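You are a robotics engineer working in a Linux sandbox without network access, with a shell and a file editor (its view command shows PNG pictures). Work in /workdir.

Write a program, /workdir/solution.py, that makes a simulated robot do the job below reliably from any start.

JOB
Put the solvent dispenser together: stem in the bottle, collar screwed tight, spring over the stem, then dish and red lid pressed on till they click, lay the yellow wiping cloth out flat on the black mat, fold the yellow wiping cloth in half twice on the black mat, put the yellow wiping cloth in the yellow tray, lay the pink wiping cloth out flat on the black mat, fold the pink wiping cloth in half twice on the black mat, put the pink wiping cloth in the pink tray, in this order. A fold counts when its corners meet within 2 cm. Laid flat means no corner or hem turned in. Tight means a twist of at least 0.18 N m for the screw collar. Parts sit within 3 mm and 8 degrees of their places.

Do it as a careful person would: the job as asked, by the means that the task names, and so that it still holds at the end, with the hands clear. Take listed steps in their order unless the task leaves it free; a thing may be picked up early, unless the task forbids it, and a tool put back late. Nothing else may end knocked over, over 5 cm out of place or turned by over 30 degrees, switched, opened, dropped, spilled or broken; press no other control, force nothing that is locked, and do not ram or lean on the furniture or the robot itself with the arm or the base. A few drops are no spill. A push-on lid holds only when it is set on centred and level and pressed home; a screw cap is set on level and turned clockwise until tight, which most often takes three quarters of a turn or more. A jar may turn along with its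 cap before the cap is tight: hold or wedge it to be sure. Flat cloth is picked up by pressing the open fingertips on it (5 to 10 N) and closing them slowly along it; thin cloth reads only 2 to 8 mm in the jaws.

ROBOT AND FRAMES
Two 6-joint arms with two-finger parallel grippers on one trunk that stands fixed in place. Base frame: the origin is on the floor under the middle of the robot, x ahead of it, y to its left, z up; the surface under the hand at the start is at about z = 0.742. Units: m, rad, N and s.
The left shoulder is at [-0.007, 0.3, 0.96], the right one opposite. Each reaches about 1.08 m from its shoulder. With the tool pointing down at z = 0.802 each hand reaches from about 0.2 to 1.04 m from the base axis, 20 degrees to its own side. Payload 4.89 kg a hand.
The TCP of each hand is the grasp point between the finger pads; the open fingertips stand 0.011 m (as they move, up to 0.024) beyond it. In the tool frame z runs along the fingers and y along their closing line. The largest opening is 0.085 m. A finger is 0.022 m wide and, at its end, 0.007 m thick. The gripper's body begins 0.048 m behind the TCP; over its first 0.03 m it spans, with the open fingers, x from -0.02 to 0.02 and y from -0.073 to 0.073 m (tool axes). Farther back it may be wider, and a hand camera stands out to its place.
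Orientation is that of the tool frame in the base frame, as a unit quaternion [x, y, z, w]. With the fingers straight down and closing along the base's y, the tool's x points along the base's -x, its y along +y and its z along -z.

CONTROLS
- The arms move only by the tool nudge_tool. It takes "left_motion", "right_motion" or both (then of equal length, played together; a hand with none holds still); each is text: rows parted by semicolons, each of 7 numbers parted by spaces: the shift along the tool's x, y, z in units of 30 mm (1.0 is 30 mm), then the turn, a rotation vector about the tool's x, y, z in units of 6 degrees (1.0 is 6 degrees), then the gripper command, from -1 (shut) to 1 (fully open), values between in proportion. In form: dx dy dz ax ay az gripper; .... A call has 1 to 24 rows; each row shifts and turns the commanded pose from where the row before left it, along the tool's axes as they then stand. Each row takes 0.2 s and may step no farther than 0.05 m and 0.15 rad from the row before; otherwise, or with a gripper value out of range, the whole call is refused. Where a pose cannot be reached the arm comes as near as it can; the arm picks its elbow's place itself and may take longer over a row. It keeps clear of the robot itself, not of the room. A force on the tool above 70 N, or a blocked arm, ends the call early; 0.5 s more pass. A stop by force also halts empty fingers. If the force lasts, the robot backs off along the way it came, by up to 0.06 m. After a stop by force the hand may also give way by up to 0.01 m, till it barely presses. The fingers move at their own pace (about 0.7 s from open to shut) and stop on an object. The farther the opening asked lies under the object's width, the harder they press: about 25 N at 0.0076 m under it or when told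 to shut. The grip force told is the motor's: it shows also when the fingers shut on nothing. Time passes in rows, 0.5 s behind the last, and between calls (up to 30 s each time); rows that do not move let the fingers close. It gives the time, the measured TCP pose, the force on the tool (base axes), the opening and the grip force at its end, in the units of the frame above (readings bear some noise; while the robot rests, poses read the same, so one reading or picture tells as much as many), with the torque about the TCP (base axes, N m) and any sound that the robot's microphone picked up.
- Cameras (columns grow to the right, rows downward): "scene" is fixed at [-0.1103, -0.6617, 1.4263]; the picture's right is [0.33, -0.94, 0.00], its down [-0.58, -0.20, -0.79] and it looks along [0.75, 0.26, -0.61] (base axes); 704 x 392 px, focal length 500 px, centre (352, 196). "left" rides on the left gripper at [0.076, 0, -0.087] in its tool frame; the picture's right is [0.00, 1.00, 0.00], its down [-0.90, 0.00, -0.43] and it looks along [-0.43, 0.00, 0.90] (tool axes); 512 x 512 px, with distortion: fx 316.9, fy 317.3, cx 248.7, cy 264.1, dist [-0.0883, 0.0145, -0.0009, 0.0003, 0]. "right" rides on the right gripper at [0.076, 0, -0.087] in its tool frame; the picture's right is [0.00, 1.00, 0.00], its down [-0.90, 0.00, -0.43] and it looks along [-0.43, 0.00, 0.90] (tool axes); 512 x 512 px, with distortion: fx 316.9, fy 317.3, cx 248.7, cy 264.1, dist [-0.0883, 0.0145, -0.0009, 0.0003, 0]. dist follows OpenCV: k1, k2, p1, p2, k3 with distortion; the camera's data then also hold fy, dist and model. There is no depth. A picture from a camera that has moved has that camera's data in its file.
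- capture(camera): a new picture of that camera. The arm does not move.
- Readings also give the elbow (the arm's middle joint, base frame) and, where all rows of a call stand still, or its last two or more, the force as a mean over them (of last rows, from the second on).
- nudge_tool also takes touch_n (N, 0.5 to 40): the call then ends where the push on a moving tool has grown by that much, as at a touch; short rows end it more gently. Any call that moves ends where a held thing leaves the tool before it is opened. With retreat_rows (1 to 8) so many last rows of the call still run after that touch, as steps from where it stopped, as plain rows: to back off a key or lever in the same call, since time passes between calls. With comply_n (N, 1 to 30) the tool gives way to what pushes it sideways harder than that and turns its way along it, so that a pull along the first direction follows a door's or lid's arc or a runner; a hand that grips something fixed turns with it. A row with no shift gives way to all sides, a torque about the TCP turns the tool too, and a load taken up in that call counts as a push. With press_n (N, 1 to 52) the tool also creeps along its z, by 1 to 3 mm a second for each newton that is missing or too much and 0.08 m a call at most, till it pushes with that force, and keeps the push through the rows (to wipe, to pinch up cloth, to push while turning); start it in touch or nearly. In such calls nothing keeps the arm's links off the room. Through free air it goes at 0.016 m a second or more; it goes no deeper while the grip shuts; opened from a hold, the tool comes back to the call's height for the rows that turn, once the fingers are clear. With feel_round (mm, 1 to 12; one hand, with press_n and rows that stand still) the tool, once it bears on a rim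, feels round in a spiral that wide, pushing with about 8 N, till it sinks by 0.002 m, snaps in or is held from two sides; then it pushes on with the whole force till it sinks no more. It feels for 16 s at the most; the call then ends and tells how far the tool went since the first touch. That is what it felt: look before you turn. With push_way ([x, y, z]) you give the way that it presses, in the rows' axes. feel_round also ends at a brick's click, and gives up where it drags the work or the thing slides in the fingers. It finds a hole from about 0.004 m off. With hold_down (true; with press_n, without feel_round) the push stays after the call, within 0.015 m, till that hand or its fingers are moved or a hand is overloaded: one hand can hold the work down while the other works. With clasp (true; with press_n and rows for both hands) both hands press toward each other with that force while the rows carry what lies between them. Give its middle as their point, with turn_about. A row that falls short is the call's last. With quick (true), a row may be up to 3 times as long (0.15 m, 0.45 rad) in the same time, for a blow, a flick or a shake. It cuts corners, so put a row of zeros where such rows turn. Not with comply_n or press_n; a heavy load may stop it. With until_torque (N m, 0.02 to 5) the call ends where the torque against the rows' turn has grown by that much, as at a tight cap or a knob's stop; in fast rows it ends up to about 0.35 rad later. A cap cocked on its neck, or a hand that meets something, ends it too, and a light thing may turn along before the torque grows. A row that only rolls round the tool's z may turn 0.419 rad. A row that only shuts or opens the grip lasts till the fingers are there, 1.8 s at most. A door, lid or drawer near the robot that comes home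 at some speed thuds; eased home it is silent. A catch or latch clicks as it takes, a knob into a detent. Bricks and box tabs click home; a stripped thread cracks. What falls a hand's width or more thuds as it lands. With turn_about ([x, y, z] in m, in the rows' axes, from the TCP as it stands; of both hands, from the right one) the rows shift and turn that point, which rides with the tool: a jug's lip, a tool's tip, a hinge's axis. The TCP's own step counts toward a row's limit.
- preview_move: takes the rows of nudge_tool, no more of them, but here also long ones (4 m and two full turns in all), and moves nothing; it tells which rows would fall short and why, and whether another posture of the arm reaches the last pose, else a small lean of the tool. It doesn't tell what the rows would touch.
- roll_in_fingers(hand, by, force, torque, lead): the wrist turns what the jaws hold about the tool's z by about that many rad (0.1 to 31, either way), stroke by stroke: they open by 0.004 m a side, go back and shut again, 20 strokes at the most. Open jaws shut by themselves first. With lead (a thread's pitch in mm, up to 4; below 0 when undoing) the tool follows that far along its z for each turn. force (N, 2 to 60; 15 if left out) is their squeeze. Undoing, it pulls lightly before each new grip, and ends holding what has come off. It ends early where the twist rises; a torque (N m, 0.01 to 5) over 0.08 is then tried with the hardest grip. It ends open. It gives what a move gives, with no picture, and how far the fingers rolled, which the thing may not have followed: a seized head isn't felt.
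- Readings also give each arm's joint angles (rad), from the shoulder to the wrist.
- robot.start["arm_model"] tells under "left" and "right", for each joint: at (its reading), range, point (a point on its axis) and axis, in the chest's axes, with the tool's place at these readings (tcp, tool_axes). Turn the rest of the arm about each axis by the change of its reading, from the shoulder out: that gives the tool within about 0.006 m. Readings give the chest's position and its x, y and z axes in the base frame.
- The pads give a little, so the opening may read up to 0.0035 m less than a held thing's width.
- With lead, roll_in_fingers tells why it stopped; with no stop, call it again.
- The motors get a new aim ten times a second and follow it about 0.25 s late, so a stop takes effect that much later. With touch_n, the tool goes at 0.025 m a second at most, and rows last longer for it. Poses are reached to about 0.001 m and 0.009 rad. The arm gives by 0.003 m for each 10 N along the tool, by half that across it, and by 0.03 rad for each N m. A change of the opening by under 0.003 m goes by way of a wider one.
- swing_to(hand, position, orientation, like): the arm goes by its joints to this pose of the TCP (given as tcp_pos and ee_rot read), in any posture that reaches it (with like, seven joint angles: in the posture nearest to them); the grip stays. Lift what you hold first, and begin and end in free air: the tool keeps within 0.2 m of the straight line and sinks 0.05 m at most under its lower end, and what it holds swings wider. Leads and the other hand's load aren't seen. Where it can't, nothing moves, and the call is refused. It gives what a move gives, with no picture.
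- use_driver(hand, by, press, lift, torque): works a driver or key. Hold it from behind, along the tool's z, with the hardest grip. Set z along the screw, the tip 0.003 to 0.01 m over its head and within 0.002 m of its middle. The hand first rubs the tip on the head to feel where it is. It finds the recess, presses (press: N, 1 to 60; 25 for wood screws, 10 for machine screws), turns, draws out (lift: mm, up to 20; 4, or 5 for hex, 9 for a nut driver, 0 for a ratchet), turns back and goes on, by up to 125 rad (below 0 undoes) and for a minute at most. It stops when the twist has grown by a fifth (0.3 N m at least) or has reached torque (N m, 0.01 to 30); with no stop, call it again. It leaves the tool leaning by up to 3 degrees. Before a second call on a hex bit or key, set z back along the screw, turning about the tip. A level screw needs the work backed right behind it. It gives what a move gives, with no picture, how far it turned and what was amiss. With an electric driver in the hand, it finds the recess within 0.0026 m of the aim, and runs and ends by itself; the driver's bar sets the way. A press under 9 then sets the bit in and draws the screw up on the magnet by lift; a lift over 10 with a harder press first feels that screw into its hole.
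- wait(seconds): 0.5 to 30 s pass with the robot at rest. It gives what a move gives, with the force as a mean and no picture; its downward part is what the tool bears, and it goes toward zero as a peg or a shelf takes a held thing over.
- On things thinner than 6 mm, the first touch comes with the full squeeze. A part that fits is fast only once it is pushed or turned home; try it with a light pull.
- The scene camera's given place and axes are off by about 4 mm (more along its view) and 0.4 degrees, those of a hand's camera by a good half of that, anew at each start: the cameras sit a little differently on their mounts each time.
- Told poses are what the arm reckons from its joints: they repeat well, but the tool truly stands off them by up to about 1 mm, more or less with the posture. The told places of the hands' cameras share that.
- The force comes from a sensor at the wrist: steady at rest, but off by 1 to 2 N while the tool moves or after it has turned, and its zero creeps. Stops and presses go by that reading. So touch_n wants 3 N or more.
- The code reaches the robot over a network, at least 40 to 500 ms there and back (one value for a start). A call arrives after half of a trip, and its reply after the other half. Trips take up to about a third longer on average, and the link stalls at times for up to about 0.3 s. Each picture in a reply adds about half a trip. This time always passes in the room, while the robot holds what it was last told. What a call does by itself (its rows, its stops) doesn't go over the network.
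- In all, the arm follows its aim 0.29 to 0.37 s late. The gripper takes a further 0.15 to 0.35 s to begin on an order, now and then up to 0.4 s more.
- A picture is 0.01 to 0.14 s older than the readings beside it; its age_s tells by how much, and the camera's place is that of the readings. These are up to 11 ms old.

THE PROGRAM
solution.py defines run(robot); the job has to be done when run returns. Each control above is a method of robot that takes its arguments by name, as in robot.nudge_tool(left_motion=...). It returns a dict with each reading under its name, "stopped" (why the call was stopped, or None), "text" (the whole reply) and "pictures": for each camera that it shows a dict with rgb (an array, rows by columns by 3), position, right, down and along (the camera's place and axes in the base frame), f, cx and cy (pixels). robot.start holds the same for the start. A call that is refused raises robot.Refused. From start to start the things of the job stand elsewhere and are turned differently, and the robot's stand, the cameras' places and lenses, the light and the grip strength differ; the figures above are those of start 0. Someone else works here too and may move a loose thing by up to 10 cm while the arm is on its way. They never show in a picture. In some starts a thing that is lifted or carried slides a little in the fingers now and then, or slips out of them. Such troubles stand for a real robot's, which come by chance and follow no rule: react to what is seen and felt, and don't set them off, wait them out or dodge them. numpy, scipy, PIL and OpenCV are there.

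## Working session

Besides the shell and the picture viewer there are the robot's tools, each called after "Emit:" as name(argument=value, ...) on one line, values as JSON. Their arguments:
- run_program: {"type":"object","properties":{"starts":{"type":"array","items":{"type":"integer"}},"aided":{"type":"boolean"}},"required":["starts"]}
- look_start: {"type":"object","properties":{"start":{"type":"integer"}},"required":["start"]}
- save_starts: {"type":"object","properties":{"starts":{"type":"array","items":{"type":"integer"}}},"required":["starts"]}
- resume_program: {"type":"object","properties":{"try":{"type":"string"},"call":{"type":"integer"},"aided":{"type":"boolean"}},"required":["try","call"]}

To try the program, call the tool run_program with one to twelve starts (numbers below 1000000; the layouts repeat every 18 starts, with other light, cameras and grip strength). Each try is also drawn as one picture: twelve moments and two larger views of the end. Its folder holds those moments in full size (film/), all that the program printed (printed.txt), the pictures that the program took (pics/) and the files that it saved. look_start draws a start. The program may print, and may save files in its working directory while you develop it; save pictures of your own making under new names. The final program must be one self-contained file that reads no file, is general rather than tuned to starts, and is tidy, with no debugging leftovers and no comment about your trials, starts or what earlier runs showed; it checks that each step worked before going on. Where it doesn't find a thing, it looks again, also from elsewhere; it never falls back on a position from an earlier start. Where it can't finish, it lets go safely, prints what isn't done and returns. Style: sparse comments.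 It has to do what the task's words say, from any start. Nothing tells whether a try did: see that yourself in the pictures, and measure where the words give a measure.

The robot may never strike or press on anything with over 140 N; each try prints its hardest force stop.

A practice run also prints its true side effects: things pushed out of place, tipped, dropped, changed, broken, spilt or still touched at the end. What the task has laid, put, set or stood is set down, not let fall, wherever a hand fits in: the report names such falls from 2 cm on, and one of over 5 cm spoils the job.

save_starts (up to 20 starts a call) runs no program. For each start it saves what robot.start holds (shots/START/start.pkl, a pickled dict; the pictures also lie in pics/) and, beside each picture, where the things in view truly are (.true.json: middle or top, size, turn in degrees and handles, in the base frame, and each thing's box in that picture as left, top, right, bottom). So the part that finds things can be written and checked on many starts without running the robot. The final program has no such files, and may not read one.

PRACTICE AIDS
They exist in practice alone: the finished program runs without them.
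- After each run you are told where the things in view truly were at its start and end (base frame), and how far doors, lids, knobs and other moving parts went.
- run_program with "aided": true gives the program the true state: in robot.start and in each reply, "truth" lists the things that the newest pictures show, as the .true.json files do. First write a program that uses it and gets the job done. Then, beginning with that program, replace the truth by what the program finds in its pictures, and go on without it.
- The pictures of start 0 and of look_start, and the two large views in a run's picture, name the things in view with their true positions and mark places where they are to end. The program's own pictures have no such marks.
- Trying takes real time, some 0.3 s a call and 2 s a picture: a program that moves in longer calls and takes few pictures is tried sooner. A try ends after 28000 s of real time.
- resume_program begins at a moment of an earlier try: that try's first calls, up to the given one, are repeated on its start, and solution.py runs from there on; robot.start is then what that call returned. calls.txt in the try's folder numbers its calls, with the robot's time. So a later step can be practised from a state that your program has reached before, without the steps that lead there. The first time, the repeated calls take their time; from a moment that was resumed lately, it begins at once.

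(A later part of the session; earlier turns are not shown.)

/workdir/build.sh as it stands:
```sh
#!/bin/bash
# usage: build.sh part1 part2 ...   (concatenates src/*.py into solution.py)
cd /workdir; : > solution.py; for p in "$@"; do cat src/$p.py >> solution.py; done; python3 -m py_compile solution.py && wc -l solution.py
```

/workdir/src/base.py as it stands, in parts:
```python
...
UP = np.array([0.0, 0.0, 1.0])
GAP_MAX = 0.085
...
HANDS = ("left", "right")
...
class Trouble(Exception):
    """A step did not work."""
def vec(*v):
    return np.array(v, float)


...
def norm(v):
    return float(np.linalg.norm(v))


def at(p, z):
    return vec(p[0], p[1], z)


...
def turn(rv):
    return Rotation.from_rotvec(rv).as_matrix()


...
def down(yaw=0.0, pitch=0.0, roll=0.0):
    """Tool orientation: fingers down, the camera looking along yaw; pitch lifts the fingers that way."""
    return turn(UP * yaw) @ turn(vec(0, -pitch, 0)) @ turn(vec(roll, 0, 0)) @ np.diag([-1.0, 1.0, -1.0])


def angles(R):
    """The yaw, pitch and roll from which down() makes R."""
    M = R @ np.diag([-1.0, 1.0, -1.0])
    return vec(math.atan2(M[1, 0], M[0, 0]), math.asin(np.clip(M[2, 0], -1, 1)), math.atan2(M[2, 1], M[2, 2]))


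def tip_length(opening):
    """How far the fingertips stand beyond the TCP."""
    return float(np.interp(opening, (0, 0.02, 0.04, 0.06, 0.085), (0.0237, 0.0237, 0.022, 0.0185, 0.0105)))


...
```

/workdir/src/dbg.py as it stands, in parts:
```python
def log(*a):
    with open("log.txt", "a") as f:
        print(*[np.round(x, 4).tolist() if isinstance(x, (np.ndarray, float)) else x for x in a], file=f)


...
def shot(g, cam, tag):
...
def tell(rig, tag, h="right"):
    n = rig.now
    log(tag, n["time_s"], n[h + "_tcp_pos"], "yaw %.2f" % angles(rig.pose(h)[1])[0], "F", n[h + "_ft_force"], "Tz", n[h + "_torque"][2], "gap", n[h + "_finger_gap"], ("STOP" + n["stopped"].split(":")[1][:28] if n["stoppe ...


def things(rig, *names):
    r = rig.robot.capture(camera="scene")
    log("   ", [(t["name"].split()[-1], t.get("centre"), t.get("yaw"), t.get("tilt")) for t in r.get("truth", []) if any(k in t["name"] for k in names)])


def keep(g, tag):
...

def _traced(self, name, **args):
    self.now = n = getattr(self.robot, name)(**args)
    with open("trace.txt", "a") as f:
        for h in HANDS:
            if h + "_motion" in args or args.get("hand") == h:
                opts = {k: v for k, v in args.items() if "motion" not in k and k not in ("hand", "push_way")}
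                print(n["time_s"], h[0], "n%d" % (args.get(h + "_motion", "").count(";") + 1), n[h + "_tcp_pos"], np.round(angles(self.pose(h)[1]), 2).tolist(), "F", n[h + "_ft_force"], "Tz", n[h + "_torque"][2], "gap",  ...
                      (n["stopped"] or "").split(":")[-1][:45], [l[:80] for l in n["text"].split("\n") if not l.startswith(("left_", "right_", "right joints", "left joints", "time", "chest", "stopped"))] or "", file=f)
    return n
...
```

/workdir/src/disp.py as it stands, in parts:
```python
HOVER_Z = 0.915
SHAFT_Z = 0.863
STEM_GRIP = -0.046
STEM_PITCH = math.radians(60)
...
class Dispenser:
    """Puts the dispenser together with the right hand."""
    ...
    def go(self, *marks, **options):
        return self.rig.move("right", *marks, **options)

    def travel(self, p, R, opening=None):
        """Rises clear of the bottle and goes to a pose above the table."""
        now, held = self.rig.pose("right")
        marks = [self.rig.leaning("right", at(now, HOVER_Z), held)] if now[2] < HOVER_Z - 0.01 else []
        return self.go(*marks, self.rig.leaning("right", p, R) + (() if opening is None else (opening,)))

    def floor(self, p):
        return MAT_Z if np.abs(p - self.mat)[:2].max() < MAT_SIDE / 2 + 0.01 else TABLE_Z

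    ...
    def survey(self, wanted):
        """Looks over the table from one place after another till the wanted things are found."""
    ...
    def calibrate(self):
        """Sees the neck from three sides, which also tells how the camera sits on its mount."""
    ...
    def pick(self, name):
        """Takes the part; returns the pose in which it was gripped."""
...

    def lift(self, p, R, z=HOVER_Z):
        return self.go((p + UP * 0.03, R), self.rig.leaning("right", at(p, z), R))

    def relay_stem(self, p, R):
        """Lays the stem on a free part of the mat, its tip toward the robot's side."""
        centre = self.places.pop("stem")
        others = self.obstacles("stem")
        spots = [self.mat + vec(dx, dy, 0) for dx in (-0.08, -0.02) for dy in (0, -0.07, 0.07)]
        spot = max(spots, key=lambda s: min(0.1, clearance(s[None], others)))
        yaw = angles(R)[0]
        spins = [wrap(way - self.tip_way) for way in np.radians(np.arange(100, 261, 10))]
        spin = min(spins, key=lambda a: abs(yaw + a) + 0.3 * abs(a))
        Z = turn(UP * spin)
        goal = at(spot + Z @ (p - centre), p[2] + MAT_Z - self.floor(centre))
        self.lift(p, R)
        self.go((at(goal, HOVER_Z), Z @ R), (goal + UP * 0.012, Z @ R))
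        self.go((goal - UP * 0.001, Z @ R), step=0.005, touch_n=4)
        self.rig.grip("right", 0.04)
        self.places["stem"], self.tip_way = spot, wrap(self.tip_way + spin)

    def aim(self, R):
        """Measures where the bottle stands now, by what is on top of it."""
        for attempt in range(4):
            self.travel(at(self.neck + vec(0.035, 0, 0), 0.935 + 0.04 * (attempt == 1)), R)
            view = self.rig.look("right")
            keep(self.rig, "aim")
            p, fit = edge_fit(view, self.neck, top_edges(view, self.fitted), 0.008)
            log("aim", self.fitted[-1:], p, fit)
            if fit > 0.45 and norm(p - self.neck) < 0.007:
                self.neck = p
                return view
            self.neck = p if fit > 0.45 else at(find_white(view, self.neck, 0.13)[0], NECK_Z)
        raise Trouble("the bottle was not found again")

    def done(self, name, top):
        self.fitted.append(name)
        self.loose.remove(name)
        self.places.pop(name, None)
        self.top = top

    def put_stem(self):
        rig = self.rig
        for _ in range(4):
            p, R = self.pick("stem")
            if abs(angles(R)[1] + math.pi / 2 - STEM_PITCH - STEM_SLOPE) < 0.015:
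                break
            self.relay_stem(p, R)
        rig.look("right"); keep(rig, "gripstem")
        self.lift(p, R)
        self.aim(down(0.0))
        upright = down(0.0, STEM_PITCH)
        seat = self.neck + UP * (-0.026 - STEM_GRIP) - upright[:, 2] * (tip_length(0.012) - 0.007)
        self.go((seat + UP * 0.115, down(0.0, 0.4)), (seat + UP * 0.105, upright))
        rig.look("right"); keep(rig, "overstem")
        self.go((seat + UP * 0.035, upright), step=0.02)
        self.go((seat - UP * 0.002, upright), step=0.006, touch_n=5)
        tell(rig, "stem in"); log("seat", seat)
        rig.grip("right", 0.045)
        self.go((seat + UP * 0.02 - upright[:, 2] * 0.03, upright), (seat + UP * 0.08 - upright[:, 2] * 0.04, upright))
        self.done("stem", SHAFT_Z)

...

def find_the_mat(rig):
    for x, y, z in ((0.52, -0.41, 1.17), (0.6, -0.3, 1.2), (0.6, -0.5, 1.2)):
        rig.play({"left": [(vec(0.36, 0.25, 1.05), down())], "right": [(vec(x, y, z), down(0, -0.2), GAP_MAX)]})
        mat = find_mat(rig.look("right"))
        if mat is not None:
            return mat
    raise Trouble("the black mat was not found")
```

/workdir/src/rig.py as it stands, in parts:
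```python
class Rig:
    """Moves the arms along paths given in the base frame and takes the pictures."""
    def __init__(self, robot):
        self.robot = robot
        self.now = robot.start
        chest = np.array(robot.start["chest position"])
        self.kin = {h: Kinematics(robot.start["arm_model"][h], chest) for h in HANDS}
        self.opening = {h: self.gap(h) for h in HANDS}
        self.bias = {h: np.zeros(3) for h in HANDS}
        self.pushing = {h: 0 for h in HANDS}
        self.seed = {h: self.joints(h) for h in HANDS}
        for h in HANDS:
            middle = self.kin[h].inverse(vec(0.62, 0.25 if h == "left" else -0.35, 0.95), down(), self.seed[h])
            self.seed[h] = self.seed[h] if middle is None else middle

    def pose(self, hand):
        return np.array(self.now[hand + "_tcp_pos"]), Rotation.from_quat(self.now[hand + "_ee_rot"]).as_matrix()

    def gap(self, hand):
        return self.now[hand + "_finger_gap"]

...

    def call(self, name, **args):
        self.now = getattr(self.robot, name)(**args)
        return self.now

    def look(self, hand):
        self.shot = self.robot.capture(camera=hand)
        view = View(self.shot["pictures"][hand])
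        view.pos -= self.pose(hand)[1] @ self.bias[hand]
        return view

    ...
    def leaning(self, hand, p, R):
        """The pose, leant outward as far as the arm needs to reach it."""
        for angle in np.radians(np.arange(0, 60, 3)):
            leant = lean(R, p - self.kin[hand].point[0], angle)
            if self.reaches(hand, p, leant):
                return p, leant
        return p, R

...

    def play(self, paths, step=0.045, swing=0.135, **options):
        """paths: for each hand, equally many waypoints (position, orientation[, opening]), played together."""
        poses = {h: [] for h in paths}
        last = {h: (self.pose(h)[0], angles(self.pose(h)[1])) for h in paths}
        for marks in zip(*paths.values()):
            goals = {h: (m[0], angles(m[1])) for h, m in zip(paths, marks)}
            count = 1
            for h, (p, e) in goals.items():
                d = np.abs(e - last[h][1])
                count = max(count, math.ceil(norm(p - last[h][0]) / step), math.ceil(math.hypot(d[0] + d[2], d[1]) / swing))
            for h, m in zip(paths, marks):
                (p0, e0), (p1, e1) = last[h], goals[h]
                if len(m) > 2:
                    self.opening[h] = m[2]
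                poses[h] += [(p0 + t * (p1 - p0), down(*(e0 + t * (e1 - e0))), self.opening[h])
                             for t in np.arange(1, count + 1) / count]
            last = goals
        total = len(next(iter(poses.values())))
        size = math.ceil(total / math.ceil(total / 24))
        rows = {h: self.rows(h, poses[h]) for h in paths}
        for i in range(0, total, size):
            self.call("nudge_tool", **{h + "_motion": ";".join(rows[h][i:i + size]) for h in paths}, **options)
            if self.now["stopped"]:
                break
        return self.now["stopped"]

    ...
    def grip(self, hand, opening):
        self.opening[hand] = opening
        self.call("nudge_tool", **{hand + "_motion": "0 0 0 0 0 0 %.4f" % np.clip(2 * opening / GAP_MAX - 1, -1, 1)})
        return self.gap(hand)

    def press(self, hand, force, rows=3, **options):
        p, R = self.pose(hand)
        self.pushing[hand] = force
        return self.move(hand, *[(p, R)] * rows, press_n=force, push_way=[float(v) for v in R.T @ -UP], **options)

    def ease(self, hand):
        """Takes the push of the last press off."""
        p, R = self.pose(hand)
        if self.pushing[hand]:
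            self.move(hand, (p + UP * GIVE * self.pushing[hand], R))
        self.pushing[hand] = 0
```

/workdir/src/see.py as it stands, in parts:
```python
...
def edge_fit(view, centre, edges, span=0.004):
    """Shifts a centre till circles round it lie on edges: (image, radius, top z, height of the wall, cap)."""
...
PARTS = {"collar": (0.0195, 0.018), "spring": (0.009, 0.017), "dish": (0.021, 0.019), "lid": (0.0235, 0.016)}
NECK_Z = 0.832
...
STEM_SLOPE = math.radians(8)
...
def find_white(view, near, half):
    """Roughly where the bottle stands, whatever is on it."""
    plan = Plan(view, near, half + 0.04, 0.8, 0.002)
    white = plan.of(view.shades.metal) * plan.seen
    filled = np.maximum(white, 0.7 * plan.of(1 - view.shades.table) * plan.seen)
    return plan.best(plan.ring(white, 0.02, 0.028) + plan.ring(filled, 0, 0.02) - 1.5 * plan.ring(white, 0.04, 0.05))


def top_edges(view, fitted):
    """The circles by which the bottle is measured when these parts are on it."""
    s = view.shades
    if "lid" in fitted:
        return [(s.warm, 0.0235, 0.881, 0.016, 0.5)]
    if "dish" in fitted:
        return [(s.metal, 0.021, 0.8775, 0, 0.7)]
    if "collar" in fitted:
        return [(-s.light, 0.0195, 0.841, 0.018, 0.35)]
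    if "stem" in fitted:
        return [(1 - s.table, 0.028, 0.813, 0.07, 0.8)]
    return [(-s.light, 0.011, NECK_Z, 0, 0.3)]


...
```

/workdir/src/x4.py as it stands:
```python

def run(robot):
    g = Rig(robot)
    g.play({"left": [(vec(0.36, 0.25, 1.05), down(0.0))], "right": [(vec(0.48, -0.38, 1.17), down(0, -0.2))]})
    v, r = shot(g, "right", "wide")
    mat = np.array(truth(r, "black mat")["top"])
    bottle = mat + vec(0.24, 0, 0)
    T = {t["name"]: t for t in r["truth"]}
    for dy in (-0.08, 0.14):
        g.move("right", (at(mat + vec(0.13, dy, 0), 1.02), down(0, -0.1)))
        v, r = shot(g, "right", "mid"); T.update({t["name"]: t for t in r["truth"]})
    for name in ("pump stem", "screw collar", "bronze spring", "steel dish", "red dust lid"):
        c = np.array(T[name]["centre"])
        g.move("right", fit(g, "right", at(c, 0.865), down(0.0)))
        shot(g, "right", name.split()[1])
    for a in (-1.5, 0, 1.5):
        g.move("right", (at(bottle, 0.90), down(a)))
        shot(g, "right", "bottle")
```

```bash
cd /workdir; python3 - <<'E'
import re
s=open('src/rig.py').read()
s=s.replace('''    def call(self, name, **args):
        self.now = getattr(self.robot, name)(**args)
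        return self.now
''','''    def twist(self, hand):
        return self.now[hand + "_torque"][2]

    def call(self, name, **args):
        try:
            self.now = getattr(self.robot, name)(**args)
        except self.robot.Refused as why:
            raise Trouble("a move was refused: %s" % why)
        self.snaps += "snap" in self.now["text"]
        return self.now
''')
s=s.replace('''        self.pushing = {h: 0 for h in HANDS}
''','''        self.pushing = {h: 0 for h in HANDS}
        self.snaps = 0
''')
s=s.replace('''                count = max(count, math.ceil(norm(p - last[h][0]) / step), math.ceil(math.hypot(d[0] + d[2], d[1]) / swing))
''','''                way = norm(p - last[h][0])
                most = spin if way + d[1] + d[2] + abs(e[1]) + abs(e[2]) < 1e-6 else swing
                count = max(count, math.ceil(way / step), math.ceil(math.hypot(d[0] + d[2], d[1]) / most))
''')
s=s.replace("def play(self, paths, step=0.045, swing=0.135, **options):","def play(self, paths, step=0.045, swing=0.135, spin=0.4, **options):")
open('src/rig.py','w').write(s)

s=open('src/dbg.py').read()
s=s.replace('''def _traced(self, name, **args):
    self.now = n = getattr(self.robot, name)(**args)
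''','''_plain = Rig.call
def _traced(self, name, **args):
    n = _plain(self, name, **args)
''')
s+='''

def inhand(rig, name):
    p, R = rig.pose("right")
    for t in rig.shot.get("truth", []):
        if name in t["name"] and "centre" in t:
            log("inhand", name, (np.array(t["centre"]) - p) @ R, t.get("tilt"))
'''
open('src/dbg.py','w').write(s)

s=open('src/see.py').read()
s=s.replace('''        return [(s.warm, 0.0235, 0.881, 0.016, 0.5)]''','''        return [(s.warm, 0.0235, 0.879, 0.016, 0.5)]''')
s=s.replace('''0.021, 0.8775, 0, 0.7''','''0.021, 0.8755, 0, 0.7''').replace("0.0195, 0.841, 0.018, 0.35","0.0195, 0.838, 0.018, 0.35")
open('src/see.py','w').write(s)

s=open('src/disp.py').read()
s=s.replace('''        marks = [self.rig.leaning("right", at(now, HOVER_Z), held)] if now[2] < HOVER_Z - 0.01 else []
''','''        clear = max(HOVER_Z, self.top + 0.05)
        marks = [self.rig.leaning("right", at(now, clear), held)] if now[2] < clear - 0.01 else []
''')
i=s.index("    def lift(self"); j=s.index("    def relay_stem")
s=s[:i]+'''    def lift(self, p, R):
        return self.go((p + UP * 0.03, R), self.rig.leaning("right", at(p, max(HOVER_Z, self.top + 0.05)), R))

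    def holds(self):
        return self.rig.gap("right") > 0.006

'''+s[j:]
i=s.index("    def aim(self"); j=s.index("def find_the_mat")
s=s[:i]+'''    def aim(self, R):
        """Measures where the bottle stands now, by what is on top of it."""
        for attempt in range(5):
            z = max(0.935, self.top + 0.07) + 0.04 * (attempt % 2)
            if self.travel(at(self.neck + vec(0.035, 0, 0), z), R):
                continue
            view = self.rig.look("right")
            keep(self.rig, "aim")
            p, fit = edge_fit(view, self.neck, top_edges(view, self.fitted), 0.008)
            log("aim", self.fitted[-1:], p, fit)
            if fit > 0.45 and norm(p - self.neck) < 0.007:
                self.neck = p
                return view
            self.neck = p if fit > 0.45 else at(find_white(view, self.neck, 0.13)[0], NECK_Z)
        raise Trouble("the bottle was not found again")

    def done(self, name, top):
        self.fitted.append(name)
        self.loose.remove(name)
        self.places.pop(name, None)
        self.top = top

    def lost(self, name):
        log("LOST", name)
        self.places.pop(name, None)
        self.rig.grip("right", GAP_MAX)

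    def put_stem(self):
        rig = self.rig
        for _ in range(7):
            p, R = self.pick("stem")
            if abs(angles(R)[1] + math.pi / 2 - STEM_PITCH - STEM_SLOPE) > 0.015:
                self.relay_stem(p, R)
                continue
            rig.look("right"); keep(rig, "gripstem"); inhand(rig, "stem")
            self.lift(p, R)
            if self.holds() and self.insert_stem():
                return self.done("stem", SHAFT_Z)
            self.lost("stem")
        raise Trouble("the stem could not be put in the bottle")

    def insert_stem(self):
        rig = self.rig
        upright = down(0.0, STEM_PITCH)
        for _ in range(3):
            self.aim(down(0.0))
            seat = self.neck + UP * (-0.026 - STEM_GRIP) - upright[:, 2] * (tip_length(0.012) - 0.007)
            self.go((seat + UP * 0.115, down(0.0, 0.4)), (seat + UP * 0.105, upright))
            if not self.holds():
                return False
            rig.look("right"); keep(rig, "overstem"); inhand(rig, "stem")
            touched = self.go((seat - UP * 0.003, upright), step=0.008, touch_n=5)
            tell(rig, "stem in"); log("seat", seat)
            if touched and rig.pose("right")[0][2] < seat[2] + 0.025:
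                rig.grip("right", 0.045)
                self.go((seat + UP * 0.02 - upright[:, 2] * 0.03, upright), (seat + UP * 0.08 - upright[:, 2] * 0.04, upright))
                return True
            self.go((seat + UP * 0.11, upright))
        raise Trouble("the stem does not go into the bottle")

    def bring(self, name, meets, rests):
        """Takes a round part and lowers it over the bottle, from where its foot meets it to where it rests."""
        rig = self.rig
        for _ in range(4):
            p, R = self.pick(name)
            centre = self.places.pop(name)
            rig.look("right"); keep(rig, "grip" + name); inhand(rig, name)
            offset = turn(UP * -angles(R)[0]) @ (p - at(centre, self.floor(centre))) * vec(1, 0, 1)
            self.lift(p, R)
            R = down(0.0, angles(R)[1])
            for _ in range(3):
                if self.holds():
                    self.aim(R); inhand(rig, name)
                if not self.holds():
                    break
                if self.lower(R, offset, meets, rests):
                    return
            else:
                raise Trouble("the %s does not go on" % name)
            self.lost(name)
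        raise Trouble("the %s slips out of the fingers" % name)

    def lower(self, R, offset, meets, rests):
        rig = self.rig

        def height():
            return rig.pose("right")[0][2] - offset[2] - rests

        self.go((at(self.neck, 0.895) + offset, R), (at(self.neck, meets + 0.005) + offset, R), step=0.025)
        for force, options in ((8, {}), (8, {}), (10, {"feel_round": 3}), (0, {})):
            if not self.holds():
                return False
            touched = self.go((at(self.neck, rests - 0.004) + offset, R), step=0.004, touch_n=5)
            tell(rig, "sink %.4f" % height())
            if not touched or not force:
                break
            if height() > 0.002:
                rig.press("right", force, **options)
                tell(rig, "feel %.4f" % height())
                rig.ease("right")
            if height() < 0.002:
                return True
        self.go((at(rig.pose("right")[0], 0.9 + offset[2]), R))
        return False

    def tighten(self):
        """Turns the collar while pressing the bottle on the table, so that it does not turn along."""
        rig = self.rig
        axis = at(self.neck, 0.8485)
        for force in (18, 18, 18, 24, 30):
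            rig.grip("right", 0.054)
            yaw, idle = angles(rig.pose("right")[1])[0], rig.twist("right")
            self.go((axis + UP * 0.006, down(yaw)), (axis + UP * 0.006, down(2.7)))
            self.go((axis, down(2.7)))
            idle = np.polyfit((yaw, 2.7), (idle, rig.twist("right")), 1)
            if abs(rig.grip("right", 0) - 2 * PARTS["collar"][0]) > 0.004:
                break
            rig.press("right", force); tell(rig, "press")
            tight = False
            for yaw in (1.35, 0.0, -1.35, -2.7):
                self.go((rig.pose("right")[0], down(yaw)), swing=0.14, press_n=force) if False else rig.roll("right", -1.35, force)
                tell(rig, "turn %.2f" % (rig.twist("right") - np.polyval(idle, yaw)))
                tight = rig.twist("right") - np.polyval(idle, yaw) > 0.25
                if tight:
                    break
            axis = at(rig.pose("right")[0], max(0.844, axis[2] - 0.0025))
            rig.ease("right")
            if tight:
                self.neck = at(axis, NECK_Z)
                return
        raise Trouble("the collar could not be screwed tight")

    def push_home(self, name, rests, snaps):
        """Presses on the top with the shut fingertips till it has clicked or stands at its height."""
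        rig = self.rig
        z = rests + tip_length(0)
        for _ in range(2):
            self.aim(down())
            if rig.snaps > snaps:
                return
            self.go((at(self.neck, z + 0.03), down(), 0), (at(self.neck, z + 0.015), down()), step=0.01)
            if self.go((at(self.neck, z - 0.003), down()), step=0.005, touch_n=4):
                tell(rig, "touch")
                for force in (15, 28, 40):
                    if rig.snaps == snaps:
                        rig.press("right", force, rows=5); tell(rig, "push %.4f" % (rig.pose("right")[0][2] - z))
            rig.ease("right")
            self.go((at(self.neck, z + 0.04), down()))
            rig.grip("right", GAP_MAX)
        if rig.snaps == snaps:
            raise Trouble("the %s did not click" % name)

    def assemble(self):
        rig = self.rig
        self.survey(self.loose)
        self.calibrate()
        self.put_stem()
        self.bring("collar", 0.847, 0.8255)
        self.tighten()
        rig.grip("right", 0.06)
        self.done("collar", SHAFT_Z); things(rig, "bottle", "collar")
        self.bring("spring", 0.863, 0.838)
        rig.grip("right", 0.04)
        self.done("spring", SHAFT_Z)
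        for name, meets, rests, top in (("dish", 0.863, 0.8575, 0.8763), ("lid", 0.876, 0.866, 0.88)):
            snaps = rig.snaps
            self.bring(name, meets, rests)
            rig.grip("right", 2 * PARTS[name][0] + 0.018)
            self.done(name, top)
            self.push_home(name, top, snaps); things(rig, "bottle", name)


'''+s[j:]
s=s.replace('''self.go((rig.pose("right")[0], down(yaw)), swing=0.14, press_n=force) if False else rig.roll("right", -1.35, force)''','''rig.roll("right", 1.35, force)''')
open('src/disp.py','w').write(s)
s=open('src/rig.py').read()
s=s.replace('''    def ease(self, hand):''','''    def roll(self, hand, angle, force):
        """Turns the tool clockwise round its own axis while it presses."""
        count = math.ceil(angle / 0.25)
        row = "0 0 0 0 0 %.4f -1" % (angle / count / math.radians(6))
        self.call("nudge_tool", **{hand + "_motion": ";".join([row] * count)}, press_n=force)

    def ease(self, hand):''')
open('src/rig.py','w').write(s)
open('src/x4.py','w').write('''

def run(robot):
    rig = Rig(robot)
    try:
        Dispenser(rig, find_the_mat(rig)).assemble()
        log("DONE")
    except Trouble as t:
        log("TROUBLE", t)
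''')
E
./build.sh base see rig dbg disp x4; cat runs/013_start22/calls.txt | sed -n 40,50p | cut -c1-200
```

```text
1013 solution.py
40 69.2 s nudge_tool
41 71.7 s nudge_tool
42 72.1 s capture
43 74.1 s nudge_tool
44 76.0 s nudge_tool
45 76.3 s capture
46 78.4 s nudge_tool
47 80.0 s nudge_tool
48 81.7 s nudge_tool
49 99.9 s nudge_tool
50 101.2 s nudge_tool
```

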